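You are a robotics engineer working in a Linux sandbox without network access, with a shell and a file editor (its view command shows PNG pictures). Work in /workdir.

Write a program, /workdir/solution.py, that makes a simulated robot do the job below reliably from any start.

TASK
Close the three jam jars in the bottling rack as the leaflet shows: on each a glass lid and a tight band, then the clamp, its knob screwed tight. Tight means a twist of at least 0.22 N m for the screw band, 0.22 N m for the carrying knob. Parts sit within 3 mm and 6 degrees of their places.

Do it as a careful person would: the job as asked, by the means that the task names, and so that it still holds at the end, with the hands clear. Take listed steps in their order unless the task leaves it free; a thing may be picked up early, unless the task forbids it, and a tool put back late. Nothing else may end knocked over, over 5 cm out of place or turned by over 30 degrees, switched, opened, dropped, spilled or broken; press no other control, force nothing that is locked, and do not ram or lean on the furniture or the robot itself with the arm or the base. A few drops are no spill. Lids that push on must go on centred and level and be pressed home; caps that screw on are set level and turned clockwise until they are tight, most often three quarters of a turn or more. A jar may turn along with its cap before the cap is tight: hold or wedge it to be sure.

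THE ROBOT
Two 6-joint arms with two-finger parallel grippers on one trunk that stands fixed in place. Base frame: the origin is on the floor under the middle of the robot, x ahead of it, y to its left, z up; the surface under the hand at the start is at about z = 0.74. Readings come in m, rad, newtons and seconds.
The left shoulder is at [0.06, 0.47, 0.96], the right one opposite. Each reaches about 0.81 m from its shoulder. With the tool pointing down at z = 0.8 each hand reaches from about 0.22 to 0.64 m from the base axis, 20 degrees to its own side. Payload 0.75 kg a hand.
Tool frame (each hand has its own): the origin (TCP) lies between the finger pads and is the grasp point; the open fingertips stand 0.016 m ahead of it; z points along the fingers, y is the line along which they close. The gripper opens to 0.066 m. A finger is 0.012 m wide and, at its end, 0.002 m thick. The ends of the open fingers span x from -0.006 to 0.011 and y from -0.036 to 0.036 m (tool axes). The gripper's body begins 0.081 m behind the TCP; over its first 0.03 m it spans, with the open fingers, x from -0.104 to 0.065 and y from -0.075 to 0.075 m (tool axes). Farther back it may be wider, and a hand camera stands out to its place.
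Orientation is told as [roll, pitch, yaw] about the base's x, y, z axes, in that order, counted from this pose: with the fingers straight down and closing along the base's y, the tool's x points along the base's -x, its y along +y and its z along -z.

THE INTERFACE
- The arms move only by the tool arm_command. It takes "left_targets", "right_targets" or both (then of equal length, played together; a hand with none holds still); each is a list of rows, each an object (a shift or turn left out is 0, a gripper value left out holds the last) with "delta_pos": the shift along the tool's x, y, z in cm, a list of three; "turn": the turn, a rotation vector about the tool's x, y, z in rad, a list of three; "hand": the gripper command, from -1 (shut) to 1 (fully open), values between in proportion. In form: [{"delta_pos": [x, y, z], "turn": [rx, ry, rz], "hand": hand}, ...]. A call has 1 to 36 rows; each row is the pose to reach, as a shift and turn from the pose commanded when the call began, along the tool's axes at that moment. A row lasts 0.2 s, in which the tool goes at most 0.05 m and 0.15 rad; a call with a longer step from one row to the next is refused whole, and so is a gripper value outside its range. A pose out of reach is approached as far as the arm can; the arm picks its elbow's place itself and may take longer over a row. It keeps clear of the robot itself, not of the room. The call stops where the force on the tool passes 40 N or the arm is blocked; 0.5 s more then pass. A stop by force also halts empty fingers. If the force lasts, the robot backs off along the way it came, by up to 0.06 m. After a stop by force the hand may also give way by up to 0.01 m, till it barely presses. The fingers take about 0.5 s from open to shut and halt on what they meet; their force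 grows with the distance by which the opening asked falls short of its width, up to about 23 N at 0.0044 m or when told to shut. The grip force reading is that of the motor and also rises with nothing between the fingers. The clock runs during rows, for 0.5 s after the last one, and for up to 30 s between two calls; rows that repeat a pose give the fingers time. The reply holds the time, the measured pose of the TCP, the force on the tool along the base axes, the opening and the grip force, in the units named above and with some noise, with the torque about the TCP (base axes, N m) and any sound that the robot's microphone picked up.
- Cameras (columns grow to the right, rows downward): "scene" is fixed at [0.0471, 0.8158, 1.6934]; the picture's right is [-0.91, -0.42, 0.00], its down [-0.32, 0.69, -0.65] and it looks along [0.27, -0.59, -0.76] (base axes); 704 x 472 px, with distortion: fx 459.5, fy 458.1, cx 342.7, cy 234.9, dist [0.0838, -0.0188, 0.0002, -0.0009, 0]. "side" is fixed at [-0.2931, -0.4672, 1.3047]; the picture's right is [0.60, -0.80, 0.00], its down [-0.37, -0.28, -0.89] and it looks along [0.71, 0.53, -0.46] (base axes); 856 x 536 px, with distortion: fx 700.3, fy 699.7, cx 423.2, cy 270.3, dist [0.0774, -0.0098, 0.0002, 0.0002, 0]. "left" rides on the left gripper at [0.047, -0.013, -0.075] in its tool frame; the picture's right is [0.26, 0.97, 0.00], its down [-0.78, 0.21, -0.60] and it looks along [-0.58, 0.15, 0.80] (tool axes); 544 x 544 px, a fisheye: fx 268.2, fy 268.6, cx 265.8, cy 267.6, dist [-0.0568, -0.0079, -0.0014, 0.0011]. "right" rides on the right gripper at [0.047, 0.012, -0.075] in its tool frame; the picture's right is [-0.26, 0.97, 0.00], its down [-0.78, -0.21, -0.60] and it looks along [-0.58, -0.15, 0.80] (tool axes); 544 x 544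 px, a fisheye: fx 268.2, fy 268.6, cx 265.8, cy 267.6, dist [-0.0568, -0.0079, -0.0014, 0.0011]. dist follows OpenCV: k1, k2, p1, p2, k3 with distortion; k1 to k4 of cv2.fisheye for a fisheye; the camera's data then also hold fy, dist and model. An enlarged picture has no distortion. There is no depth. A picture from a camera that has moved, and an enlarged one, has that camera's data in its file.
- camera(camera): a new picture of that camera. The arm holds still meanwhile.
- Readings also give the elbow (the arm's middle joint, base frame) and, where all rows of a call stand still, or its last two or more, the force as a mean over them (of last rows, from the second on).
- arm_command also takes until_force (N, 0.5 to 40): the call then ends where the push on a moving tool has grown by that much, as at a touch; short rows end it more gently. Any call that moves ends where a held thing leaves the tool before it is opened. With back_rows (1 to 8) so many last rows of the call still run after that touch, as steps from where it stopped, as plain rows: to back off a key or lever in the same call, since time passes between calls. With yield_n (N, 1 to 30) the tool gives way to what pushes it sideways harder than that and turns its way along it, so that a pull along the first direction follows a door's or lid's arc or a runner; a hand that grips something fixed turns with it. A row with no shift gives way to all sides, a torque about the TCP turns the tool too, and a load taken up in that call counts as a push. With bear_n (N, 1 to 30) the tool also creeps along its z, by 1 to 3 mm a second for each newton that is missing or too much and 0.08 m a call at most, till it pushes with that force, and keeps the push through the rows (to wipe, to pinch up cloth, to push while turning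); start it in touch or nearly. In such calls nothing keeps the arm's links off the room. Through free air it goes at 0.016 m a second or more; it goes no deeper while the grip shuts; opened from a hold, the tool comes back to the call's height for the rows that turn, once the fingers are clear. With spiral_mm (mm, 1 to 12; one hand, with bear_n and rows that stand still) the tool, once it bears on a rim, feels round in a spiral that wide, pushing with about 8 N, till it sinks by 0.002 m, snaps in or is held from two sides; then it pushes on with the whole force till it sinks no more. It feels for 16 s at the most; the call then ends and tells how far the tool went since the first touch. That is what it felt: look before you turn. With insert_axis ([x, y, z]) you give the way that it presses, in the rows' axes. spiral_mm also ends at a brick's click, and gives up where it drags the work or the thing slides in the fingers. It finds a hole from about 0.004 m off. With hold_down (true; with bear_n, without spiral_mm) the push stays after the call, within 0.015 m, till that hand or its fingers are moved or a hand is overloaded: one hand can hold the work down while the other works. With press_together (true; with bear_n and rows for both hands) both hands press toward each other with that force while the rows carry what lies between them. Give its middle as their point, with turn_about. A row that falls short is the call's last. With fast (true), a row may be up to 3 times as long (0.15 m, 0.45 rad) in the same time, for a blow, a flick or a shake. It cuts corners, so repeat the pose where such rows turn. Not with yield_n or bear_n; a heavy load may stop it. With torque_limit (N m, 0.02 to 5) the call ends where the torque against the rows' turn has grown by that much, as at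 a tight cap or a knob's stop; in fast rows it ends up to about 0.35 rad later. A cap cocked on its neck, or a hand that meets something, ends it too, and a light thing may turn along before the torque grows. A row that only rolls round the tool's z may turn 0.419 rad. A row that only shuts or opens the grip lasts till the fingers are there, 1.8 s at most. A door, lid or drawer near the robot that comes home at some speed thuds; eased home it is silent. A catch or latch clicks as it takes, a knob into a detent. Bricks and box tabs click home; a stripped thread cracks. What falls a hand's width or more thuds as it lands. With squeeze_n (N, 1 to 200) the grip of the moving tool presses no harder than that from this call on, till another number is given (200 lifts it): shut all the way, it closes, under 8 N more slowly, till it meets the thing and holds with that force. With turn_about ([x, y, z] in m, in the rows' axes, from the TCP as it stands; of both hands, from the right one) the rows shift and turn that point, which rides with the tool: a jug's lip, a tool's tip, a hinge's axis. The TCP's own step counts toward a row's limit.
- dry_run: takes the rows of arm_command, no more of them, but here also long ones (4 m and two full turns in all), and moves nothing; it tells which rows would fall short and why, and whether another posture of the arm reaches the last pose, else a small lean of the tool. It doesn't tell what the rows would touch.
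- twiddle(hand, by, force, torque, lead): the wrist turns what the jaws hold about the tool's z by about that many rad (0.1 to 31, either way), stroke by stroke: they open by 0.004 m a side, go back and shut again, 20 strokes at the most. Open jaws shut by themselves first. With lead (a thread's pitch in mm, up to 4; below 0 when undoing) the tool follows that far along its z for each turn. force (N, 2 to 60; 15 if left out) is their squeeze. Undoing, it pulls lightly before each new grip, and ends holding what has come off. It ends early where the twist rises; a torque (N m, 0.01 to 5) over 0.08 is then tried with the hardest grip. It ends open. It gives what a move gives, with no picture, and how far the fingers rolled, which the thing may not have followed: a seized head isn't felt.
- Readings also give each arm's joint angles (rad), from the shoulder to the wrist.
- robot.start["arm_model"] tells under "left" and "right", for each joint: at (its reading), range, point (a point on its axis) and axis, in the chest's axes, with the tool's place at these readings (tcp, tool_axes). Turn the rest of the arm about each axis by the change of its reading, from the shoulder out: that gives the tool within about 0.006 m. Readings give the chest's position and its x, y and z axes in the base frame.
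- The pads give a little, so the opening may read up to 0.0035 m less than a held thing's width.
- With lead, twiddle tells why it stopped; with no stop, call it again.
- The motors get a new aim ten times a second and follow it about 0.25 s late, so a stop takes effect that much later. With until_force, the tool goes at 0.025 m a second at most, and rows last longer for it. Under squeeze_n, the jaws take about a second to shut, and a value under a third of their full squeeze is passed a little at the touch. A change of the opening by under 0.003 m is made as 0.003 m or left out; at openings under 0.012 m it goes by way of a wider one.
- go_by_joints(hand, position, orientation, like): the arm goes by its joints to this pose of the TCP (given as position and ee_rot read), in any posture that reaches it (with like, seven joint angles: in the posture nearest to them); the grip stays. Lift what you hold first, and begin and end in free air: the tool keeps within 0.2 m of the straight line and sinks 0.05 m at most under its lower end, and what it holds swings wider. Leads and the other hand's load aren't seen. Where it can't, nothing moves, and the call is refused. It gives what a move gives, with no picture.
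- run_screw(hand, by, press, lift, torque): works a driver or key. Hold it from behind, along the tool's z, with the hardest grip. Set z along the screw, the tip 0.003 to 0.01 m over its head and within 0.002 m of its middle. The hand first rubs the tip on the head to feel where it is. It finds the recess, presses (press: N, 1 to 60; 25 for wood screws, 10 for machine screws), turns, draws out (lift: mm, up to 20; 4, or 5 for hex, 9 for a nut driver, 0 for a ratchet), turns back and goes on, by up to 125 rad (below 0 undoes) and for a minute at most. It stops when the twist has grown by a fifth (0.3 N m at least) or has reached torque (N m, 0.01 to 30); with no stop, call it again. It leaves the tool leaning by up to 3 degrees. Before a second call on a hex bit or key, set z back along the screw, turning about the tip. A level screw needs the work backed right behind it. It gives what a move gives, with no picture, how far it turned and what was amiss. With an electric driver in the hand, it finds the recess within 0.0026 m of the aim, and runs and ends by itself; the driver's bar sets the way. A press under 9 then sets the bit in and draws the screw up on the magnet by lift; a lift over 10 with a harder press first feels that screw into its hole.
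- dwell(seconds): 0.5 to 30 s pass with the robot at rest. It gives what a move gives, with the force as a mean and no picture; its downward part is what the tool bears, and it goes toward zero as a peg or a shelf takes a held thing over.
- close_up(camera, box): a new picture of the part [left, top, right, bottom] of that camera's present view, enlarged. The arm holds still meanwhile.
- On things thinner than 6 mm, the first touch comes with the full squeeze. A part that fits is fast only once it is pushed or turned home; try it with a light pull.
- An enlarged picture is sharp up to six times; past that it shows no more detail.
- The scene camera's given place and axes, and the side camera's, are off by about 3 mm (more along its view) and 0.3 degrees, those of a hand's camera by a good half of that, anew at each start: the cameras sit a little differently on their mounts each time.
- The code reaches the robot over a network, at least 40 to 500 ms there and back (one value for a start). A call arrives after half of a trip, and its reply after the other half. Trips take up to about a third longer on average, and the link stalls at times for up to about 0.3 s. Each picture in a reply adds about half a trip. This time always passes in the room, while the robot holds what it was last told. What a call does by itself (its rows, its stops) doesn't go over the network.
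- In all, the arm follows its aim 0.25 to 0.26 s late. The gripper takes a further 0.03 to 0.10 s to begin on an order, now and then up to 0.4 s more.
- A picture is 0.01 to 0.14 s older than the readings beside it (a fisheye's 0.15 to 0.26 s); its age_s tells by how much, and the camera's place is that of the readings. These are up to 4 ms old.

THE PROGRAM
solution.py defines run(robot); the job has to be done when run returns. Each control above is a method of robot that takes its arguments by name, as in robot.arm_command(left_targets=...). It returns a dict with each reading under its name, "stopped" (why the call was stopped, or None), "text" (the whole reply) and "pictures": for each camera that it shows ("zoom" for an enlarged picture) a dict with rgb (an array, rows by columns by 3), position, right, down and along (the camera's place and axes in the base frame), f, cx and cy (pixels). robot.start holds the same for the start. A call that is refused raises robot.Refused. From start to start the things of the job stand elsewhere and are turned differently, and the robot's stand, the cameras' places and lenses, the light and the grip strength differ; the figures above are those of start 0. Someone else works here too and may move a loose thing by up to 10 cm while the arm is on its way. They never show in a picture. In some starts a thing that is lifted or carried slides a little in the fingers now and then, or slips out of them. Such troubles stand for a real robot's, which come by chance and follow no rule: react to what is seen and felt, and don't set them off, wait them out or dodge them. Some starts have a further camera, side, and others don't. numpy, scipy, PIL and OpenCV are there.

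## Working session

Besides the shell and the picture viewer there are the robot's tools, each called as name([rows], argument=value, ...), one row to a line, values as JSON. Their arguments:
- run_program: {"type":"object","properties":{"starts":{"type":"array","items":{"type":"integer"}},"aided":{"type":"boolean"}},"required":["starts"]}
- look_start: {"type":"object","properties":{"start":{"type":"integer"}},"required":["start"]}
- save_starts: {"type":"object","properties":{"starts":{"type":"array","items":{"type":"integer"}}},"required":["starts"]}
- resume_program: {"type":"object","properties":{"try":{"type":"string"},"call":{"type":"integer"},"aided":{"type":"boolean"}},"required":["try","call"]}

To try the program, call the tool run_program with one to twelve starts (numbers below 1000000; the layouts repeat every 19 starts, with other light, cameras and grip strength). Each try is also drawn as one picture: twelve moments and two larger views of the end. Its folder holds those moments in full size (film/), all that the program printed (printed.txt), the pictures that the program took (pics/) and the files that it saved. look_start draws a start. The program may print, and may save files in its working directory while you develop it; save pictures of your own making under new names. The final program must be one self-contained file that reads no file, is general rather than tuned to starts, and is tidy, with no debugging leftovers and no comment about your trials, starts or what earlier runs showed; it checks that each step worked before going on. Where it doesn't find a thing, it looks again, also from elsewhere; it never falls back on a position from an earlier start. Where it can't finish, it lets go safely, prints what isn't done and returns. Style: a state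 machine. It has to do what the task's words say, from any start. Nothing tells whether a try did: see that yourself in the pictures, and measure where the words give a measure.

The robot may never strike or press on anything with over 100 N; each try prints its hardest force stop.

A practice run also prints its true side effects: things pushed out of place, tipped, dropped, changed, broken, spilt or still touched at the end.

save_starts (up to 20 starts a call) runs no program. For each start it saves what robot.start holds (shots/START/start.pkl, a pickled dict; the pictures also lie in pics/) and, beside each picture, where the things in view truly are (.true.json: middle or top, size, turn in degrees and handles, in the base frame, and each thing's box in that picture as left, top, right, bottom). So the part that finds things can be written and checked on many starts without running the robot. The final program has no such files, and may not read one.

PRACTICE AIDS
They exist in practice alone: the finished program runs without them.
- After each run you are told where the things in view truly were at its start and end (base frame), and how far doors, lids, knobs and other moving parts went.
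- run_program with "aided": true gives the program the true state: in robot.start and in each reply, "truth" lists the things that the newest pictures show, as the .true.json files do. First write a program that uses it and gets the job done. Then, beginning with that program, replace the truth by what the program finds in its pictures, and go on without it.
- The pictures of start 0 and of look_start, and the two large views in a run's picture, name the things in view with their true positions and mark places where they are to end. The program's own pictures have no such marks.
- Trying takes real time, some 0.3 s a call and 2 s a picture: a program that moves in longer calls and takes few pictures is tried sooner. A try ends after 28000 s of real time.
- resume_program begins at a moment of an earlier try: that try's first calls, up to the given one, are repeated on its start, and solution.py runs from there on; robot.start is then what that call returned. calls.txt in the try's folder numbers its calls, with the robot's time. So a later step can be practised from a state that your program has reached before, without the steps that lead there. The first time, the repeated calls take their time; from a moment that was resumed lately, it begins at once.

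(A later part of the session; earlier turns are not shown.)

```bash
cd /workdir && cat src/d_*.py src/e_*.py src/f_*.py src/g_*.py
```

```text
# ---------------------------------------------------------------- the arm's kinematics

class Chain:
    """Waist, shoulder, elbow, forearm roll, wrist pitch and wrist roll of one arm."""

    def __init__(self, start, side):
        model = start['arm_model'][side]
        points = np.array(model['point'])
        self.shoulder = points[1] @ np.array(start['chest axes']) + start['chest position']
        upper = points[3] - points[1]
        self.upper, self.fore = np.linalg.norm(upper), np.linalg.norm(points[5] - points[3])
        self.hand = np.linalg.norm(model['tcp'] - points[5])
        self.crook = np.arctan2(upper @ np.cross(model['axis'][1], UP), upper[2]) - model['at'][1]
        self.limits = np.delete(model['range'], 2, axis=0)
        self.senses = np.where([1, 0, 0, 1, 0, 1], np.sign(model['axis'][0][2]), 1)

    def frames(self, q):
        """The tool's pose, and each joint's axis and a point on it."""
        waist = rot_z(q[0])
        elbow = self.shoulder + waist @ rot_y(q[1] + self.crook)[:, 2] * self.upper
        forearm = waist @ rot_y(q[1] + q[2]) @ rot_z(q[3])
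        wrist = elbow + forearm[:, 2] * self.fore
        R = forearm @ rot_y(q[4]) @ rot_z(q[5])
        axes = np.array([UP, waist[:, 1], waist[:, 1], forearm[:, 2], forearm[:, 1], R[:, 2]])
        points = np.array([self.shoulder, self.shoulder, elbow, wrist, wrist, wrist])
        return pose(R, wrist + R[:, 2] * self.hand), axes, points

    def pose(self, q):
        return self.frames(q)[0]

    def jacobian(self, q):
        T, axes, points = self.frames(q)
        return np.vstack([np.cross(axes, T[:3, 3] - points).T, axes.T])

    def wrist(self, T):
        return T[..., :3, 3] - T[..., :3, 2] * self.hand - self.shoulder

    def joints(self, T):
        """The joint angles for one pose or many; out of reach, those of the stretched arm."""
        x, y, z = np.moveaxis(self.wrist(T), -1, 0)
        cosine = (x * x + y * y + z * z - self.upper ** 2 - self.fore ** 2) / (2 * self.upper * self.fore)
        waist, bend = np.arctan2(y, x), np.arccos(np.clip(cosine, -1, 1))
        rise = np.arctan2(np.hypot(x, y), z) - np.arctan2(self.fore * np.sin(bend), self.upper + self.fore * np.cos(bend))
        forearm = Rotation.from_euler('ZY', np.stack([waist, rise + bend], axis=-1)).as_matrix()
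        W = np.swapaxes(forearm, -1, -2) @ T[..., :3, :3]
        return np.stack([waist, rise - self.crook, bend + self.crook, np.arctan2(W[..., 1, 2], W[..., 0, 2]),
                         np.arccos(np.clip(W[..., 2, 2], -1, 1)), np.arctan2(W[..., 2, 1], -W[..., 2, 0])], axis=-1)

    def slack(self, q):
        """About how far, in rad, joint angles are from their limits, the stretched arm and the straight wrist."""
        room = np.minimum(q - self.limits[:, 0], self.limits[:, 1] - q) * [1, 2, 1, 1, 1, 0.4]
        return np.min([(room - [0.2, 0.06, 0.2, 0.85, 0.1, 0.1]).min(axis=-1),
                       q[..., 2] - self.crook - 0.28, q[..., 4] - 0.2], axis=0)

    def within_reach(self, T):
        """The pose, leant about the fingertips where the arm would otherwise have to stretch."""
        for _ in range(30):
            wrist = self.wrist(T)
            if np.linalg.norm(wrist) < 0.993 * (self.upper + self.fore):
                break
            T = turned(T, rot(unit(np.cross(T[:3, 2], wrist)) * 0.008), apply(T, TIPS))
        return T


# ---------------------------------------------------------------- driving an arm

class Arm:
    """One arm's motors. Poses here are as the motors read them.

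    Friction makes each joint rest behind its command, by a lag that depends on the way it last went;
    the lags are learnt while moving and added to the commands.
    """
    USUAL_LAGS = np.array([[2, 48, 17, 2, 3, 2], [-2, 1, -1, -2, -4, -2]]) * 0.001

    def __init__(self, robot, side):
        self.robot, self.side = robot, side
        self.chain = Chain(robot.start, side)
        self.lags = self.USUAL_LAGS.copy()
        self.in_doubt = True
        self.read(robot.start)
        self.command = self.reading

    def read(self, reply):
        value = {key.removeprefix(self.side + '_'): entry for key, entry in reply.items()}
        self.reading = pose(Rotation.from_euler('xyz', value['ee_rot']).as_matrix() @ TOOL_DOWN, value['position'])
        self.q = self.chain.joints(self.reading)
        self.opening = value['gripper_width']
        self.force, self.moment = np.array(value['contact_force']), np.array(value['moment'])
        self.stopped = reply.get('stopped')
        if self.stopped:
            self.command = self.reading
        self.hindered = any(words in reply.get('text', '') for words in ('out of reach', 'leant on'))
        self.stopped = self.stopped or self.hindered
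        self.in_doubt |= bool(self.stopped) or np.linalg.norm(self.force) > 37.5

    def jump(self, T):
        """Goes to a pose by the joints, after which the commanded pose is known exactly."""
        angles = Rotation.from_matrix(T[:3, :3] @ TOOL_DOWN).as_euler('xyz')
        reply = self.robot.go_by_joints(hand=self.side, position=T[:3, 3].tolist(), orientation=angles.tolist(),
                                        like=np.insert(self.chain.joints(T) * self.chain.senses, 2, 0).tolist())
        self.command, self.in_doubt = T, False
        self.read(reply)
        self.robot.note('cmd', h=self.side, T=self.command)  # dev

    def send(self, commands, opening=None, **options):
        grip = {} if opening is None else {'hand': float(np.clip(2 * opening / FULL_OPENING - 1, -1, 1))}
        for first in range(0, len(commands), 36):
            batch = commands[first:first + 36]
            steps = [inv(self.command) @ T for T in batch]
            rows = [{'delta_pos': (S[:3, 3] * 100).tolist(), 'turn': rotvec(S[:3, :3]).tolist(), **grip} for S in steps]
            reply = self.robot.arm_command(**{self.side + '_targets': rows}, **options)
            self.command = batch[-1]
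            self.read(reply)
            self.robot.note('cmd', h=self.side, T=self.command)  # dev
            if self.stopped:
                break

    def follow(self, path, learn=0, jump=False, **options):
        """Moves through a list of joint angles; returns whether it got to the end without a stop."""
        if self.in_doubt:
            self.jump(self.chain.pose(self.q - self.lags.mean(axis=0)))
            note('   resync', '#%d' % self.robot.n)  # dev
        q, commands = self.q, [self.command]
        lag = q - self.chain.joints(self.command)
        way = np.zeros(6)
        for index, goal in enumerate(path):
            pull = np.clip(np.abs(goal - q) / 0.002, 0, 1)
            way += (np.sign(goal - q) - way) * pull
            lag += (np.where(goal > q, self.lags[1], self.lags[0]) - lag) * pull
            for stage in [goal] if index else [q, goal]:
                commands += line(commands[-1], self.chain.pose(stage - lag), 48 * MM, 0.145)
            q = goal
        if jump:
            self.jump(commands[-1])
        else:
            self.send(commands[1:], **options)
        if not self.stopped:
            self.lags[(way > 0).astype(int), range(6)] += learn * np.abs(way) * np.clip(self.q - q, -0.02, 0.02)
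            self.lags = self.USUAL_LAGS + np.clip(self.lags - self.USUAL_LAGS, -0.03, 0.03)
        return not self.stopped

    def trim(self, T, point, tolerances):
        """Corrects the pose about a point of the tool, sparing the sticky shoulder and never pressing down hard."""
        lags, lowered = self.lags.copy(), 0
        for _ in range(5):
            error = gap(self.reading @ pose(p=point), T @ pose(p=point)) / tolerances
            if np.linalg.norm(error) < 1 or self.hindered:
                return
            lowered -= error[2] * tolerances[2]
            if lowered > 15 * MM:
                break
            J = carried(self.chain.jacobian(self.q), self.reading[:3, :3] @ point) / tolerances[:, None]
            for used in ([1, 0, 1, 1, 1, 1], [1] * 6):
                step = np.linalg.lstsq(J * used, error, rcond=1e-4)[0]
                if np.linalg.norm(J @ step - error) < 0.7:
                    break
            self.follow([self.q + step], learn=0.3, jump=True)
        if np.linalg.norm(error) > 2:
            self.lags = lags


# ---------------------------------------------------------------- where the hands truly are

class Calibration:
    """A Kalman filter over the errors of both arms and over the places of board and rack.

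    Every hand picture that shows the board or the rack corrects it. The state is in standard deviations.
    """
    ARM = {'left': slice(0, 30), 'right': slice(30, 60)}
    PLACE = {BOARD: slice(60, 63), RACK: slice(63, 66)}
    PLACE_FREEDOM = freedom([5 * MM, 5 * MM, 0], [0, 0, 0.7 * DEG])
    JOINT_ERROR, BASE_ERROR = 0.04, 5 * MM
    MOUNT_FREEDOM = freedom(2 * MM, 0.005)

    def __init__(self):
        self.marks = {}
        self.x, self.P = np.zeros(66), np.eye(66)
        self.last = {}

    def effects(self, chain, q, load):
        """The tool's twist per unit of: joint offsets, base offsets, sag, and what only holds nearby."""
        T, axes, points = chain.frames(q)
        J = chain.jacobian(q)
        weights = [(8, points[1:3].mean(axis=0)), (7.5, points[2:4].mean(axis=0)),
                   (7, apply(T, [-0.015, 0, -0.11])), (load, T[:3, 3])]
        torques = [sum(w * np.cross(UP, at - points[j]) @ axes[j] for w, at in weights[np.clip(j - 1, 0, 2):])
                   for j in range(6)]
        base = np.eye(6)
        base[:3, 3:] = np.cross(np.eye(3), T[:3, 3] - chain.shoulder).T
        return np.hstack([J * self.JOINT_ERROR, base @ freedom(self.BASE_ERROR, 0.01), J * torques * [0, 0.005, 0.01, 0.03, 0.03, 0.1],
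                          freedom(0.5 * MM, 0.002)])

    def tool(self, arm, reading, load=0):
        """The true pose of the tool that reads so."""
        return nudged(reading, self.effects(arm.chain, arm.chain.joints(reading), load) @ self.x[self.ARM[arm.side]][:24])

    def reading(self, arm, tool, load=0):
        """The reading at which the tool truly has this pose."""
        reading = tool
        for _ in range(4):
            reading = nudged(reading, gap(self.tool(arm, reading, load), tool))
        return reading

    def rough_joints(self, arm, tools):
        """About the joint readings for many poses at once."""
        x = self.x[self.ARM[arm.side]]
        return arm.chain.joints(shifted(tools, -x[6:9] * self.BASE_ERROR)) - x[:6] * self.JOINT_ERROR

    def mount(self, side, nominal):
        return nudged(nominal, self.x[self.ARM[side]][24:] @ self.MOUNT_FREEDOM)

    def place(self, board, rack):
        self.marks.update({BOARD: board, RACK: rack})
        self.loosen(1.5)

    def loosen(self, share):
        """Allows for the rack having been pushed, and the board a little with it."""
        self.P[60:, 60:] += np.diag(share * np.array([0.3, 0.3, 0.2, 1, 1, 3])) ** 2

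    def forget_nearby(self, arm):
        way = np.linalg.norm(arm.q - self.last.get(arm.side, arm.q))
        self.last[arm.side] = arm.q
        keep = np.ones(len(self.x))
        keep[self.ARM[arm.side]][18:24] = 0.9 * np.exp(-way / 0.5)
        self.x, self.P = self.x * keep, self.P * np.outer(keep, keep) + np.diag(1 - keep ** 2)

    def register(self, hand, view, mounted, others):
        """Learns from a hand picture and gives it its true pose; returns whether the rack is missing from it."""
        self.forget_nearby(hand.arm)
        missing = False
        for shape in (RACK, BOARD):
            rack = self.marks[RACK]
            groups = {RACK: [rack] + [thing.moved(rack.T) for thing in mounted], BOARD: [self.marks[BOARD]]}
            cover = others + groups[RACK] * (shape is BOARD)
            tool, view.T, centre = hand.tool, hand.eye, self.marks[shape].T[:3, 3]
            G = np.zeros((6, len(self.x)))
            G[:, self.PLACE[shape]] = self.PLACE_FREEDOM.T
            G[:, self.ARM[hand.side]] = -np.hstack([
                carried(self.effects(hand.chain, hand.arm.q, hand.load), centre - tool[:3, 3]),
                carried(np.kron(np.eye(2), tool[:3, :3]) @ self.MOUNT_FREEDOM, centre - view.T[:3, 3])])
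            root = np.linalg.cholesky(G @ self.P @ G.T + freedom(0.3 * MM, 0.002) ** 2)
            fit = search([view], groups[shape], root.T, centre, cover, tries=2)
            view.debug = getattr(view, 'debug', '') + ' %s n%d q%.2f x%.0f' % (shape.name, fit.count, fit.quality, fit.x @ fit.x)  # dev
            if fit.count > 25 and fit.quality > shape.enough:
                self.update(np.linalg.solve(root, G), fit)
            elif shape is RACK:
                missing = fit.count > 150
        view.T = hand.eye
        return missing

    def update(self, sensitivity, fit):
        gain = self.P @ sensitivity.T
        self.x += gain @ fit.x
        self.P -= gain @ (np.eye(6) - np.linalg.inv(fit.information)) @ gain.T
        for shape, place in self.PLACE.items():
            self.marks[shape].T = nudged(self.marks[shape].T, self.x[place] @ self.PLACE_FREEDOM)
            self.x[place] = 0


# ---------------------------------------------------------------- a hand, in true coordinates

class Setback(Exception):
    """A step did not work out."""


class Hand:
    """An arm with its gripper and camera. held is the thing in the fingers, with its pose in the tool frame."""
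    STRIDES = np.array([0.06, 0.06, 0.08, 0.1, 0.1, 0.12])

    def __init__(self, robot, side, calibration):
        self.robot, self.side, self.calibration = robot, side, calibration
        self.arm = Arm(robot, side)
        self.chain = self.arm.chain
        self.first_view = View(robot.start['pictures'][side])
        self.nominal_mount = inv(self.arm.reading) @ self.first_view.T
        self.held, self.held_width, self.parked = None, 0, False

    @property
    def load(self):
        return 2.0 if self.held and self.held.shape is JAR else 0.0

    @property
    def tool(self):
        return self.calibration.tool(self.arm, self.arm.reading, self.load)

    @property
    def eye(self):
        return self.tool @ self.calibration.mount(self.side, self.nominal_mount)

    @property
    def has_dropped(self):
        return self.held and self.arm.opening < self.held_width - 10 * MM

    def check_grip(self):
        if self.has_dropped:
            raise Setback(f'the {self.held.shape.name} has slipped out of the fingers')

    def reading_for(self, T):
        """The reading for a pose, or for one close to it that is within reach and clear of the counter."""
        if self.calibration.marks:
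            room = counter_room(self.calibration.marks[BOARD], apply(T, hand_points(self.arm.opening)))
            T = shifted(T, [0, np.clip(-room, 0, 0.03), 0])
        return self.chain.within_reach(self.calibration.reading(self.arm, T, self.load))

    def slack(self, tools):
        return self.chain.slack(self.calibration.rough_joints(self.arm, tools))

    def riders(self):
        back = inv(self.eye) @ self.tool
        return [(back @ T, solid) for T, solid in hand_solids(self.arm.opening)]

    def look(self, mounted, others):
        view = View(self.robot.camera(camera=self.side)['pictures'][self.side])
        self.arm.reading = view.T @ inv(self.nominal_mount)
        self.arm.q = self.chain.joints(self.arm.reading)
        view.riders = self.riders()
        before = self.tool  # dev
        cover = others + [self.held.moved(self.tool)] if self.held else others
        view.lacks_rack = self.calibration.register(self, view, mounted, cover)
        note(' look #%d' % self.robot.n, gap(before, self.tool), view.debug)  # dev
        self.robot.note('view', T=view.T, tool=self.tool, side=self.side, w=self.arm.opening, tag=self.robot.n, held=self.held and (self.held.shape.name, self.held.T))  # dev
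        return view

    def joint_line(self, start, goal, step):
        return [self.chain.joints(self.chain.within_reach(T)) for T in line(start, goal, step, 0.12)]

    def persist(self, plan, **options):
        """Follows the path that plan gives, anew after a stop that only the joints' friction has caused."""
        for _ in range(4):
            if self.arm.follow(plan(), **options):
                return
            self.check_grip()
            if self.arm.hindered or self.arm.force[2] > 25:
                break
        raise Setback(f'the {self.side} arm is held up')

    def move(self, T, step=5 * MM, learn=0):
        """Goes straight to a pose."""
        self.persist(lambda: self.joint_line(self.arm.reading, self.reading_for(T), step), learn=learn)

    def settle(self, T, point, sideways, vertical):
        """Brings a point of the tool to where it is at the pose, within so many millimetres."""
        self.arm.trim(self.reading_for(T), point, np.r_[sideways, sideways, vertical, [25 * sideways] * 3] * MM)
        note('  settle', apply(self.tool, point) - apply(T, point), '#%d' % self.robot.n)  # dev

    def grip(self, opening):
        """Shuts or opens the fingers; when they let go under strain, the motors take a new aim of their own."""
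        strain = np.abs(self.arm.q - self.chain.joints(self.arm.command))[3:].max()
        self.arm.send([self.arm.command], opening)
        self.arm.in_doubt |= opening > 0 and strain > 0.02

    def aloft(self, T):
        """The pose raised till fingers, camera and load are above everything on the table."""
        corners = [solid.corners for solid in CAMERA_AND_WRIST] + [box([0], [-0.04, 0.04], [FINGER_TIP])]
        corners += [apply(self.held.T, solid.corners) for solid in self.held.shape.solids] if self.held else []
        return raised(T, max(SAFE_HEIGHT - apply(T, np.vstack(corners))[:, 2].min(), 0))

    def way_to(self, T):
        """Joint angles that lead up, across, and down to a pose."""
        start, end = (self.reading_for(self.aloft(at)) for at in (self.tool, T))
        a, b = self.chain.joints(start), self.chain.joints(end)
        path = self.joint_line(self.arm.reading, start, 25 * MM)
        for q in np.linspace(a, b, int(np.max(np.abs(b - a) / self.STRIDES)) + 2)[1:]:
            tool = self.calibration.tool(self.arm, self.chain.pose(q), self.load)
            path.append(self.chain.joints(self.reading_for(self.aloft(tool))))
        path += self.joint_line(end, self.reading_for(T), 20 * MM)
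        return path + path[-1:]

    def travel(self, T, opening=None):
        self.parked = False
        self.persist(lambda: self.way_to(T), opening=opening)

    def park(self, outward=12 * DEG):
        """Rests the hand in front of its shoulder, swung outward by so much."""
        self.move(raised(self.aloft(raised(self.tool, -0.05)), 0.05), 30 * MM)
        waist = rot_z(outward * np.sign(self.chain.shoulder[1]))
        self.arm.jump(pose(waist @ TOOL_DOWN, self.chain.shoulder + waist @ [0.22, 0, 0.07]))
        self.parked = True
```

```bash
cd /workdir && cat src/h_*.py src/i_*.py
```

```text
# ---------------------------------------------------------------- finding things on the table

ON_SIDE = rot_y(90 * DEG) @ rot_z(30 * DEG)
CELL = 2 * MM
TABLE_GRID = np.stack(np.meshgrid(np.arange(0.16, 0.86, CELL), np.arange(-0.56, 0.56, CELL), [TABLE_Z],
                                  indexing='ij'), axis=-1)[:, :, 0]


def beyond(board, points):
    """How far points lie outside the board, along its length and along its width."""
    return np.abs(apply(inv(board.T), points)[..., :2]) - BOARD_HALF * MM


def clarity(eye, points):
    """How well, from 0 to 1, a hand's camera shows points of the table: near and from above is best."""
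    rays = eye[:3, 3] - points
    distance = np.linalg.norm(rays, axis=-1)
    return (np.minimum(0.32 / distance, 1) * rays[..., 2] / distance) ** 2


def ring_mean(image, radii):
    steps = np.arange(-radii[1] // 2, radii[1] // 2 + 1) * CELL / MM
    distance = np.hypot(*np.meshgrid(steps, steps))
    kernel = ((distance >= radii[0]) & (distance <= radii[1])).astype(np.float32)
    return cv2.filter2D(image.astype(np.float32), -1, kernel / kernel.sum())


def likely_spots(shape, views, board, known, count):
    """Places where the views show the shape's colours, best first, as (point, strength)."""
    points = TABLE_GRID + UP * shape.level
    if board:
        points[..., 2] += BOARD.height * np.clip(1.3 - beyond(board, points).max(axis=-1) / 0.02, 0, 1)
    total, weight = np.zeros(points.shape[:2]), 0.5
    coarse = points[1::3, 1::3]
    for view in views:
        seen = view.sees(coarse.reshape(-1, 3), known).reshape(coarse.shape[:2])
        seen = cv2.resize(seen.astype(np.float32), total.shape[::-1]) > 0.99
        cues = colour_cues(view.sample(view.project(points))) * seen[..., None]
        score, usable = 1.0, seen
        for colour, more, less, usual in shape.contrasts:
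            shares = [ring_mean(seen, ring) for ring in (more, less)]
            means = [ring_mean(cues[..., colour], ring) / (share + 1e-3) for ring, share in zip((more, less), shares)]
            score = np.minimum(score, np.tanh((means[0] - means[1]) / usual))
            usable = usable & (shares[0] > 0.8) & (shares[1] > 0.4)
        worth = usable * (2 * clarity(view.T, points) if view.fisheye else 1)
        total, weight = total + worth * score, weight + worth
    total /= weight
    if board:
        total[(beyond(board, points) > [0.08, 0.2]).any(axis=-1)] = -1
    spots = []
    for _ in range(count):
        best = np.unravel_index(np.argmax(total), total.shape)
        spots.append((points[best], total[best]))
        total[np.linalg.norm(points - points[best], axis=-1) < 0.03] = -1
    return [(point, strength) for point, strength in spots if strength > 0.1]


def grounded(shape, R, spot, ground):
    """The pose, turned by R, in which a shape touches the ground under a spot."""
    lowest = min((solid.corners @ R[2]).min() for solid in shape.solids)
    return pose(R, [*(spot - R[:, 2] * shape.level)[:2], ground - lowest])


def resting_poses(shape, spot, board):
    """The ways in which a shape may rest at a spot: flat, tilted on the board's edge, or on its side."""
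    outside = beyond(board, spot)
    grounds = [TABLE_Z + BOARD.height] * int(outside.max() < 0.008) + [TABLE_Z] * int(outside.max() > 0.005)
    spins = [rot_z(a) for a in np.arange(0, shape.period or 0.1, 30 * DEG)]
    spin = 10 * DEG if shape.period else 0
    shift = 2 * MM + shape.height / 20
    for ground, S in itertools.product(grounds, spins):
        yield grounded(shape, S, spot, ground), freedom([shift, shift, 0.5 * MM], [0, 0, spin])
    for axis in np.flatnonzero((outside > -0.008) & (outside.max() < 0.025 + shape.level)):
        outward = board.T[:3, axis] * np.sign(board.T[:3, axis] @ (spot - board.T[:3, 3]))
        for angle, S in itertools.product((15, 33, 50), spins):
            R = rot(np.cross(UP, outward) * angle * DEG) @ S
            yield grounded(shape, R, spot, TABLE_Z), freedom([shift, shift, 1.5 * MM], [6 * DEG, 6 * DEG, spin])
    for ground, angle in itertools.product(grounds * shape.topples, np.arange(12) * 30 * DEG):
        R = rot_z(angle) @ ON_SIDE
        yield grounded(shape, R, spot, ground), freedom([shift, shift, 1.5 * MM], [4 * DEG, 4 * DEG, 10 * DEG])


def identify(shape, spot, views, board, known):
    """The shape in the pose that best explains the views at a spot, and how well it does."""
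    around = spot + polygon(0.025, 0, 8)
    clearness = [view.sees(around, known).mean() ** 2 / np.linalg.norm(view.T[:3, 3] - spot) for view in views]
    chosen = [views[i] for i in np.argsort(clearness)[::-1][:3] if clearness[i] > 0.4 * max(clearness)]
    best, merit = None, 0
    for T, basis in resting_poses(shape, spot, board) if chosen else ():
        thing = Thing(shape, T)
        fit = search(chosen, [thing], basis, thing.middle, known, tries=1)
        if fit.merit - 0.02 * (tilt(T) > 0.1) > merit:
            best, merit = thing.moved(fit.move), fit.merit - 0.02 * (tilt(T) > 0.1)
    return best, merit


def find_parts(shape, wanted, views, board, known):
    """Up to so many things of a shape that the views show, besides the known ones."""
    found = []
    for spot, strength in likely_spots(shape, views, board, known, 14):
        others = known + [thing for thing, _ in found]
        sure = sum(merit > 1.25 * shape.enough for _, merit in found)
        if sure < wanted and all(np.linalg.norm(other.middle - spot) > 0.035 for other in others):
            thing, merit = identify(shape, spot, views, board, others)
            note('  cand', shape.name, spot, '%.2f %.2f' % (strength, merit), thing)  # dev
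            if merit > shape.enough and all(np.linalg.norm(other.middle - thing.middle) > 0.03 for other in others):
                found.append((thing, merit))
    return [thing for thing, _ in sorted(found, key=lambda pair: -pair[1])[:wanted]]


def find_rack(view, mounted, yaw):
    """The board, and the rack with what is mounted on it, turned about as yaw tells, as a fixed camera shows them.

    Before them comes how surely they are seen: over 1 is enough.
    """
    for spot, _ in likely_spots(RACK, [view], None, [], 1):
        racks = []
        for turn in np.arange(-45, 61, 15) * DEG:
            T = pose(rot_z(yaw + turn), [*spot[:2], TABLE_Z + BOARD.height])
            things = [Thing(RACK, T)] + [thing.moved(T) for thing in mounted]
            fit = search([view], things, freedom([0.012, 0.012, 0], [0, 0, 7 * DEG]), spot)
            racks.append(Thing(RACK, fit.move @ T, fit.merit))
        rack = max(racks, key=lambda rack: rack.merit)
        board = Thing(BOARD, pose(rot_z(90 * DEG), [*spot[:2], TABLE_Z]))
        fit = search([view], [board], freedom([0.04, 0.04, 0], [0, 0, 4 * DEG]), spot, [rack], tries=12)
        note('rack', rack.merit, 'board', fit.quality)  # dev
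        return min(rack.merit / RACK.enough, fit.quality / BOARD.enough), board.moved(fit.move), rack
    return 0, None, None


# ---------------------------------------------------------------- choosing poses for the hands

CHANGE_COST, SEAT_WEIGHT = 1.2, 2.5


class Terrain:
    """Height maps, grown sideways by several margins, of the things and the robot's platform."""
    CORNER, SIZE = np.array([0.0, -0.65]), (1300, 950)
    MARGINS, COSTS = (2, 5, 9, 15), (np.inf, 1.0, 0.4, 0.15)

    def __init__(self, board, things, failed_tools):
        self.board, self.failed_tools = board, failed_tools
        heights = np.full(self.SIZE, TABLE_Z, np.float32)
        pieces = [apply(T, solid.corners) for thing in (board, *things) for T, solid in thing.pieces()]
        for corners in sorted(pieces + [PLATFORM], key=lambda corners: corners[:, 2].max()):
            cv2.fillConvexPoly(heights, cv2.convexHull(self.cells(corners)), corners[:, 2].max())
        self.top = float(heights.max())
        self.maps = np.stack([cv2.dilate(heights, cv2.getStructuringElement(cv2.MORPH_ELLIPSE, (2 * margin + 1,) * 2))
                              for margin in self.MARGINS], axis=-1)

    def cells(self, points):
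        return np.clip((points[..., :2] - self.CORNER) / MM, 0, np.subtract(self.SIZE[::-1], 1)).astype(np.int32)

    def heights(self, points):
        cells = self.cells(points)
        return self.maps[cells[..., 1], cells[..., 0]]

    def costs(self, hand, tools, opening, leeway=0):
        """How awkward each pose is for a hand: infinite where it is out of reach or would touch something."""
        slack = hand.slack(tools) + 0.12 * leeway
        costs = np.where(slack > 0, 0.6 * np.exp(-np.abs(slack) / 0.12), np.inf)
        for failed in self.failed_tools:
            costs += 1.5 * np.exp(-(((tools - failed) / [0.4, 0.4, 0.4, 0.03]) ** 2).sum(axis=(1, 2)))
        points = hand_points(opening)
        headroom = (1.5 - 3 * leeway) * MM + (0.07 - 0.05 * leeway) * (FINGER_TIP - points[:, 2])
        for index in np.flatnonzero(slack > 0):
            placed = apply(tools[index], points)
            tight = counter_room(self.board, placed) / MM + 2 + 3 * leeway < self.MARGINS
            placed[:, 2] -= headroom
            placed = placed[placed[:, 2] < self.top]
            tight |= (self.heights(placed) > placed[:, 2:]).any(axis=0)
            costs[index] += max(itertools.compress(self.COSTS, tight), default=0)
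        return costs


def holding_costs(hand, terrain, shape, tools, opening, leeway=0):
    """How awkward it is to take or leave a shape with the tool at each pose, coming from above."""
    askew = 0.8 * np.arccos(-tools[:, 2, 2].clip(-1, 1)) ** 2 + 6 * tools[:, 2, 1] ** 2 + 0.4 * tools[:, 2, 0].clip(0) ** 2
    within_reach = hand.slack(raised(tools, shape.entry + 10 * MM)) > -0.05 - 0.25 * leeway
    return np.where(within_reach, askew + terrain.costs(hand, tools, opening, leeway), np.inf)


class Place:
    """A pose for a shape, with the cost of every grasp on it there for each hand."""

    def __init__(self, shape, T, terrain, turns=(0,), falls_to=None, is_seat=False, leeway=0):
        self.shape, self.T, self.terrain, self.turns = shape, T, terrain, turns
        self.falls_to, self.is_seat, self.leeway = falls_to, is_seat, leeway
        self.entry = shape.entry if is_seat else 3 * MM
        self.tables = {}

    def costs(self, hand, grip, lean):
        """By spin, the least over the turns about its own axis with which the shape may lie here."""
        if (hand, grip, lean) not in self.tables:
            costs, tools = np.full(len(SPINS), np.inf), self.T @ grip.tools(lean, SPINS)
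            downward = grip.allowed & (tools[:, 2, 2] < -0.25) & (np.abs(tools[:, 2, 1]) < 0.45)
            if downward.any():
                costs[downward] = holding_costs(hand, self.terrain, self.shape, tools[downward], grip.opening, self.leeway)
            costs = np.resize(costs.reshape(len(self.turns), -1).min(axis=0), len(SPINS))
            self.tables[hand, grip, lean] = costs * (SEAT_WEIGHT if self.is_seat else 1)
        return self.tables[hand, grip, lean]

    def best_turn(self, hand, opening):
        """The cost and pose of the easiest way to lay down here what the hand holds."""
        poses = self.T @ spun(SPINS[list(self.turns)])
        costs = holding_costs(hand, self.terrain, self.shape, poses @ inv(hand.held.T), opening, leeway=1)
        return costs.min(), poses[np.argmin(costs)]


class Transfer:
    """The easiest way for one of the hands to take a shape from one place to another.

    landing is where the shape is to be set down, in the rack's frame, once it is in the fingers.
    """

    def __init__(self, hands, source, target):
        self.cost, self.target, self.landing = np.inf, target, None
        for hand, grip in itertools.product(hands, source.shape.grips):
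            for lean in grip.leans:
                costs = source.costs(hand, grip, lean) + grip.cost
                if costs.min() < self.cost:
                    costs = costs + target.costs(hand, grip, lean)
                    if costs.min() < self.cost:
                        self.cost, self.hand, self.grip = costs.min(), hand, grip
                        self.grasp = grip.tools(lean, [SPINS[np.argmin(costs)]])[0]
                        self.text = '%s h%.0f lean%.0f' % (hand.side, grip.height / MM, lean / DEG)  # dev


def free_spots(board, terrain, count):
    """Points of flat and empty ground on the board or before it, well spread and midway between the arms first."""
    spots = []
    for offset in itertools.product(np.arange(-0.255, 0.1, 0.025), np.arange(-0.25, 0.26, 0.025)):
        spot = board.T[:3, 3] + [*offset, 0]
        heights = [terrain.heights(spot + polygon(radius, 0, 16))[:, -1] for radius in (0, 0.025, 0.045, 0.065)]
        if np.ptp(heights[:2]) < MM and np.max(heights) < TABLE_Z + BOARD.height + MM:
            spots.append(np.r_[spot[:2], heights[0][0]])
    chosen = []
    for spot in sorted(spots, key=lambda spot: abs(spot[1]) + abs(spot[0] - 0.31)):
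        if all(np.linalg.norm(spot - other) > 0.09 for other in chosen):
            chosen.append(spot)
    return chosen[:count]


def way_stations(shape, board, terrain):
    """Places where a shape can be left to be grasped anew: those where it ends upright, and those on its side."""
    upright, lying = [], []
    for spot in free_spots(board, terrain, 4):
        level = Place(shape, pose(p=spot), terrain, range(len(SPINS)))
        upright.append(level)
        for R in spun(SPINS[::6])[:, :3, :3]:
            if shape.topples:
                lying.append(Place(shape, grounded(shape, R @ ON_SIDE, spot, spot[2]), terrain, shape.turns))
            else:
                T = grounded(shape, R @ rot_y(22 * DEG), spot, spot[2])
                upright.append(Place(shape, T, terrain, level.turns, falls_to=level))
    return upright, lying


def routes(hands, source, goal, board, changes):
    """Yields the cost and the first transfer of routes to the goal with so many changes of grasp."""
    if changes == 0:
        direct = Transfer(hands, source, goal)
        yield direct.cost, direct
        return
    upright, lying = way_stations(source.shape, board, source.terrain)
    onward = {station: Transfer(hands, station.falls_to or station, goal).cost + 0.8 * bool(station.falls_to)
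              for station in upright}
    for station in upright if changes == 1 else lying:
        first = Transfer(hands, source, station)
        if first.cost < np.inf:
            rest = onward[station] if changes == 1 else min(Transfer(hands, station, then).cost + onward[then]
                                                            for then in upright)
            yield first.cost + changes * CHANGE_COST + rest, first


class Stroke:
    """The best lean and range of headings, from start down to end, for turning an upright thing clockwise.

    spin: the hand's present heading; count: the strokes made; resisted: how many in a row met a tight thread.
    """
    STEP, LONGEST = 3 * DEG, 45

    def __init__(self, hands, thing, terrain):
        self.worth, self.grip = 0, thing.shape.grips[0]
        self.opening = self.grip.width + 8 * MM
        self.count, self.resisted, self.stops, self.moments = 0, 0, 0, [0.12]
        for hand, lean in itertools.product(hands, np.arange(0, 53, 4) * DEG):
            spins = heading(hand.chain.shoulder - thing.middle) + np.arange(-50, 51) * self.STEP
            costs = terrain.costs(hand, pose(p=thing.T[:3, 3]) @ self.grip.tools(lean, spins), self.opening)
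            for first in np.flatnonzero(costs < np.inf):
                worst = np.maximum.accumulate(costs[first:first + self.LONGEST])
                steps = np.arange(len(worst))
                worth = steps / (steps + 25) * np.exp(-0.8 * worst - 0.8 * lean ** 2) * (steps > 3)
                if worth.max() > self.worth:
                    self.worth, self.hand, self.lean = worth.max(), hand, lean
                    self.end, self.start = spins[first], spins[first + np.argmax(worth)]
                    self.spin = self.end

    def tool(self, thing, spin):
        return pose(p=thing.T[:3, 3]) @ self.grip.tools(self.lean, [spin])[0]

    def twist(self, moment):
        """By how much a moment exceeds what the joints' friction shows while the thread runs free."""
        excess = moment - np.median(self.moments)
        if excess < 0.15:
            self.moments.append(moment)
        return excess


class Lookout:
    """Poses from which a hand can look at the table, and how clearly each shows every patch of it."""

    def __init__(self, hand, board):
        self.hand = hand
        patches = TABLE_GRID[::12, ::12].reshape(-1, 3) + UP * 0.03
        self.patches = patches[(beyond(board, patches) < [0.04, 0.11]).all(axis=1)]
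        poses = []
        for offset in itertools.product(np.linspace(-0.2, 0.07, 4), np.linspace(-0.3, 0.3, 7), (0.22, 0.29)):
            point = board.T[:3, 3] + offset
            outward = rot_z(heading(point - hand.chain.shoulder))
            poses += [pose(outward @ rot_y(-lean * DEG) @ rot_z(roll * DEG) @ TOOL_DOWN, point)
                      for lean in (-15, 5, 25) for roll in range(-120, 121, 40)]
        self.poses = np.array(poses)[hand.slack(np.array(poses)) > 0.2]
        self.joints = hand.chain.joints(self.poses)
        self.shown = np.array([self.shows(T) for T in self.poses])

    def shows(self, T):
        view = self.hand.first_view
        view.T, view.riders = T @ self.hand.nominal_mount, view.riders or self.hand.riders()
        return view.sees(self.patches, margin=8 * MM) * view.shows(view.project(self.patches), 35) * clarity(view.T, self.patches)

    def interest(self, centre, radius):
        return np.exp(-(np.linalg.norm((self.patches - centre)[:, :2], axis=1) / radius) ** 4)

    def next_pose(self, interest):
        """The pose, not used before, that shows most of what is of interest; that interest is then lessened."""
        way = np.linalg.norm(self.joints - self.hand.arm.q, axis=1)
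        best = np.argmax(self.shown @ interest * (1 - 0.04 * way) * np.minimum(way / 0.7, 1))
        interest *= 1 - 0.8 * self.shown[best]
        self.shown[best] *= 0.5
        return self.poses[best]
```

```bash
cd /workdir && sed -n 1,270p src/j_*.py
```

```text
# ---------------------------------------------------------------- what is known about the table

class Seat:
    """Where a part belongs, in the rack's frame: over a centre, at one height when set down and another when tight."""

    def __init__(self, shape, centre, height, tight_height=None):
        self.shape = shape
        self.T = pose(p=np.r_[centre, height] * MM)
        self.tight_height = tight_height and tight_height * MM
        self.vacate()

    def vacate(self):
        self.part, self.turned, self.tight = None, 0, False

    @property
    def done(self):
        return self.part is not None and (self.tight or self.tight_height is None)

    @property
    def turn_left(self):
        """About how far, in rad, the thread has still to run."""
        return 2 * np.pi * (self.T[2, 3] - self.tight_height) / self.shape.pitch - self.turned


class Bench:
    """The board, the rack, its seats in the leaflet's order, and the parts that still lie about."""

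    def __init__(self, calibration):
        self.marks = calibration.marks
        sockets = sorted(SOCKETS, key=lambda centre: -self.rack.T[0, :2] @ centre)
        self.seats = [Seat(shape, centre, *heights)
                      for shape, *heights in ((JAR, 10), (LID, 78.3), (BAND, 80, 74.8)) for centre in sockets]
        self.seats += [Seat(CLAMP, (0, 0), 95.5), Seat(KNOB, (0, 0), 119, 111.5)]
        self.loose, self.failed_tools = [], []

    @property
    def board(self):
        return self.marks[BOARD]

    @property
    def rack(self):
        return self.marks[RACK]

    def seated(self, seat):
        return seat.part.moved(self.rack.T)

    def mounted(self):
        """The parts that are in place for good, in the rack's frame."""
        return [seat.part for seat in self.seats if seat.done]

    def unmounted(self):
        return [self.seated(seat) for seat in self.seats if seat.part and not seat.done] + self.loose

    def things(self):
        return [self.rack] + [part.moved(self.rack.T) for part in self.mounted()] + self.unmounted()

    def beside(self, point):
        """The rack, and all parts but those right at, over or under a point."""
        return [thing for thing in self.things()
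                if thing.shape is RACK or np.linalg.norm((thing.middle - point)[:2]) > 12 * MM]

    def terrain(self, point, without=None):
        return Terrain(self.board, [thing for thing in self.beside(point) if thing is not without], self.failed_tools)

    def missing(self, shape):
        return (sum(seat.shape is shape and not seat.part for seat in self.seats)
                - sum(thing.shape is shape for thing in self.loose))

    def find(self, shape, views):
        if self.missing(shape):
            self.loose += find_parts(shape, self.missing(shape), views, self.board, self.things())

    def measure(self, view, thing, shift, turn, spin, R=None):
        """The thing where the view shows it, or None; it may be off by about so many millimetres and degrees."""
        own = thing.T[:3, :3]
        basis = np.vstack([freedom(np.multiply(shift, MM), np.multiply(turn, DEG) * np.array([1, 1, R is not None]),
                                   own if R is None else R),
                           freedom(0, [0, 0, spin * DEG * bool(thing.shape.period)], own)])
        fit = search([view], [thing], basis, thing.middle, self.beside(thing.middle))
        note('  measure n%d q%.2f x%.1f' % (fit.count, fit.quality, fit.x @ fit.x), fit.x @ basis, thing.moved(fit.move))  # dev
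        record('measure', shape=thing.shape.name, T=fit.move @ thing.T, T0=thing.T)  # dev
        return Thing(thing.shape, fit.move @ thing.T, fit.merit) if fit.merit > thing.shape.enough else None

    def route(self, hands, seat):
        """The loose part that is easiest to bring to a seat, and the first transfer on its way."""
        parts = [thing for thing in self.loose if thing.shape is seat.shape]
        best, T = (np.inf, None, parts[0]), self.rack.T @ seat.T
        for leeway, changes, part in itertools.product(range(2), range(3), parts):
            if best[0] > changes * (CHANGE_COST + 0.4) + 100 * leeway:
                source = Place(seat.shape, part.T, self.terrain(part.middle), leeway=leeway)
                goal = Place(seat.shape, T, self.terrain(T[:3, 3], part), seat.shape.turns, is_seat=True)
                options = [(*route, part) for route in routes(hands, source, goal, self.board, changes)]
                best = min([best, *options], key=lambda option: option[0])
        note(' route', best[2], best[0], *([best[1].text, best[1].target.T[:3, 3]] if best[1] else []))  # dev
        return best[2], best[1]


def clearest(things):
    return max(filter(None, things), key=lambda thing: thing.merit, default=None)


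# ---------------------------------------------------------------- the job

class State(enum.Enum):
    LOCATE = enum.auto()
    SURVEY = enum.auto()
    CHOOSE = enum.auto()
    SEARCH = enum.auto()
    APPROACH = enum.auto()
    GRASP = enum.auto()
    CARRY = enum.auto()
    ALIGN = enum.auto()
    LOWER = enum.auto()
    INSPECT = enum.auto()
    ENGAGE = enum.auto()
    TWIST = enum.auto()
    VERIFY = enum.auto()
    RECOVER = enum.auto()
    FINISH = enum.auto()
    END = enum.auto()


class Job:
    """The state machine: each state is the method of that name, which returns the next state.

    seat: the step in hand; aim: the tool pose that is being tried; last_seen: about where a part is that
    the bench has no track of; tries: the setbacks since the last choice.
    """
    MOST_CHOICES, MOST_TRIES = 70, 9

    def __init__(self, robot):
        self.robot = robot
        self.calibration = Calibration()
        self.hands = [Hand(robot, side, self.calibration) for side in ('right', 'left')]
        self.hand = self.hands[0]
        self.bench, self.lookouts = None, {}
        self.seat = self.part = self.transfer = self.aim = self.stroke = self.last_seen = None
        self.located = self.surveyed = False
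        self.choices = self.tries = 0

    def run(self):
        state = State.LOCATE
        while state is not State.END:
            note(state.name, 't=%.0f' % self.robot.clock, '#%d' % self.robot.n)  # dev
            self.robot.checkpoint(self, state)  # dev
            try:
                state = getattr(self, state.name.lower())()
            except (Setback, self.robot.Refused) as trouble:
                print(f'{state.name.lower()}: {trouble}')
                note('!!! SETBACK', trouble)  # dev
                self.tries += 1
                state = State.RECOVER if self.tries < self.MOST_TRIES else State.END
        undone = [seat.shape.name for seat in self.bench.seats if not seat.done] if self.bench else ['everything']
        print('not done: ' + ', '.join(undone) if undone else 'the jars are closed and clamped')

    def use(self, hand):
        for other in self.hands:
            if other is not hand and not other.parked:
                other.park()
        self.hand = hand

    def look(self, *cover):
        """A picture from the hand in use; the rack must be in it wherever it is expected."""
        for _ in range(2):
            view = self.hand.look(self.bench.mounted(), [*self.bench.unmounted(), *cover])
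            if not view.lacks_rack:
                return view
            self.calibration.loosen(1)
        self.located = False
        raise Setback('the rack is not where it was')

    def look_around(self, hand, centre, radius, count):
        """Pictures of a region, each from a new place."""
        self.use(hand)
        interest, views = self.lookouts[hand].interest(centre, radius), []
        for _ in range(count):
            hand.travel(self.lookouts[hand].next_pose(interest), FULL_OPENING)
            views.append(self.look())
        return views

    def check_hold(self):
        """Makes sure that the part is still in the fingers; returns whether it can be seen how it sits there."""
        hand, measure = self.hand, self.bench.measure
        hand.check_grip()
        view = self.look()
        held, R = hand.held.moved(hand.tool), hand.tool[:3, :3]
        seen = measure(view, held, [2, 1, 2], [2, 4, 2], 1, R)
        if not seen or seen.merit < 0.88 * held.merit:
            pivot = apply(held.T, UP * self.transfer.grip.height)
            guesses = [held.turned(rot(R[:, 1] * angle * DEG), pivot) for angle in range(-48, 49, 16)]
            other = clearest(measure(view, guess, [4, 1, 4], [4, 9, 4], 10, R) for guess in guesses)
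            if not seen or other and other.merit > 1.08 * seen.merit:
                seen = other
        if seen:
            hand.held = seen.moved(inv(hand.tool))
        return bool(seen)

    def release(self):
        """Opens the fingers gently and draws them up."""
        hand = self.hand
        hand.grip(hand.arm.opening + 6 * MM)
        hand.held = None
        hand.grip(hand.arm.opening + 8 * MM)
        hand.move(raised(hand.tool, 20 * MM), 7 * MM)
        hand.move(raised(hand.tool, 25 * MM), 12 * MM)

    def locate(self):
        """Finds the board and the rack in the fixed cameras, moving the arms about till they are out of the way."""
        cameras = [name for name in ('scene', 'side') if name in self.robot.start['pictures']]
        mounted, yaw = (self.bench.mounted(), heading(self.bench.rack.T[:, 0])) if self.bench else ([], 0)
        best = (0, None, None)
        for outward in (45, -20, 12):
            if best[0] < 1.35:
                for hand in self.hands:
                    hand.park(outward * DEG)
                views = [View(self.robot.camera(camera=name)['pictures'][name]) for name in cameras]
                best = max(best, *(find_rack(view, mounted, yaw) for view in views), key=lambda found: found[0])
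        if best[0] < 1:
            raise Setback('the rack is not in sight')
        note(*best[1:])  # dev
        self.calibration.place(*best[1:])
        self.bench, self.located = self.bench or Bench(self.calibration), True
        return State.CARRY if self.hand.held else State.CHOOSE if self.surveyed else State.SURVEY

    def survey(self):
        """Lets each hand take its bearings on the rack, and finds the loose parts."""
        views = []
        for hand in self.hands:
            self.lookouts[hand] = Lookout(hand, self.bench.board)
            side = self.bench.board.middle + [0, np.sign(hand.chain.shoulder[1]) * 0.24, 0]
            views += self.look_around(hand, self.bench.rack.middle, 0.15, 3)[1:]
            views += self.look_around(hand, side, 0.27, 5)
        note(self.bench.board, self.bench.rack)  # dev
        for shape in (JAR, BAND, CLAMP, KNOB, LID):
            self.bench.find(shape, views)
        self.surveyed = True
        return State.CHOOSE

    def choose(self):
        """Takes up the next step of the leaflet, and picks the part and the grasp for it."""
        self.seat = seat = next((seat for seat in self.bench.seats if not seat.done), None)
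        self.choices += 1
        if seat is None or self.choices > self.MOST_CHOICES:
            return State.FINISH
        self.tries, self.aim = 0, None
        if seat.part:
            return State.ENGAGE
        if self.last_seen is not None or not any(thing.shape is seat.shape for thing in self.bench.loose):
            return State.SEARCH
        self.part, self.transfer = self.bench.route(self.hands, seat)
        if not self.transfer:
            self.lose_track()
            raise Setback(f'no hand can get at the {seat.shape.name}')
        return State.APPROACH

    def lose_track(self):
        self.last_seen = self.part.middle
        self.bench.loose.remove(self.part)

    def keep_track(self, part):
        self.last_seen = None
        self.bench.loose.append(part)

    def search(self):
        """Looks for a missing part, first about where it was last seen, then all over the table."""
        shape, views = self.seat.shape, []
        regions = [] if self.last_seen is None else [(self.last_seen, 0.13, 3)]
        regions += [(self.bench.board.middle + [0, y, 0], 0.27, 5) for y in (0.2, -0.2)]
```

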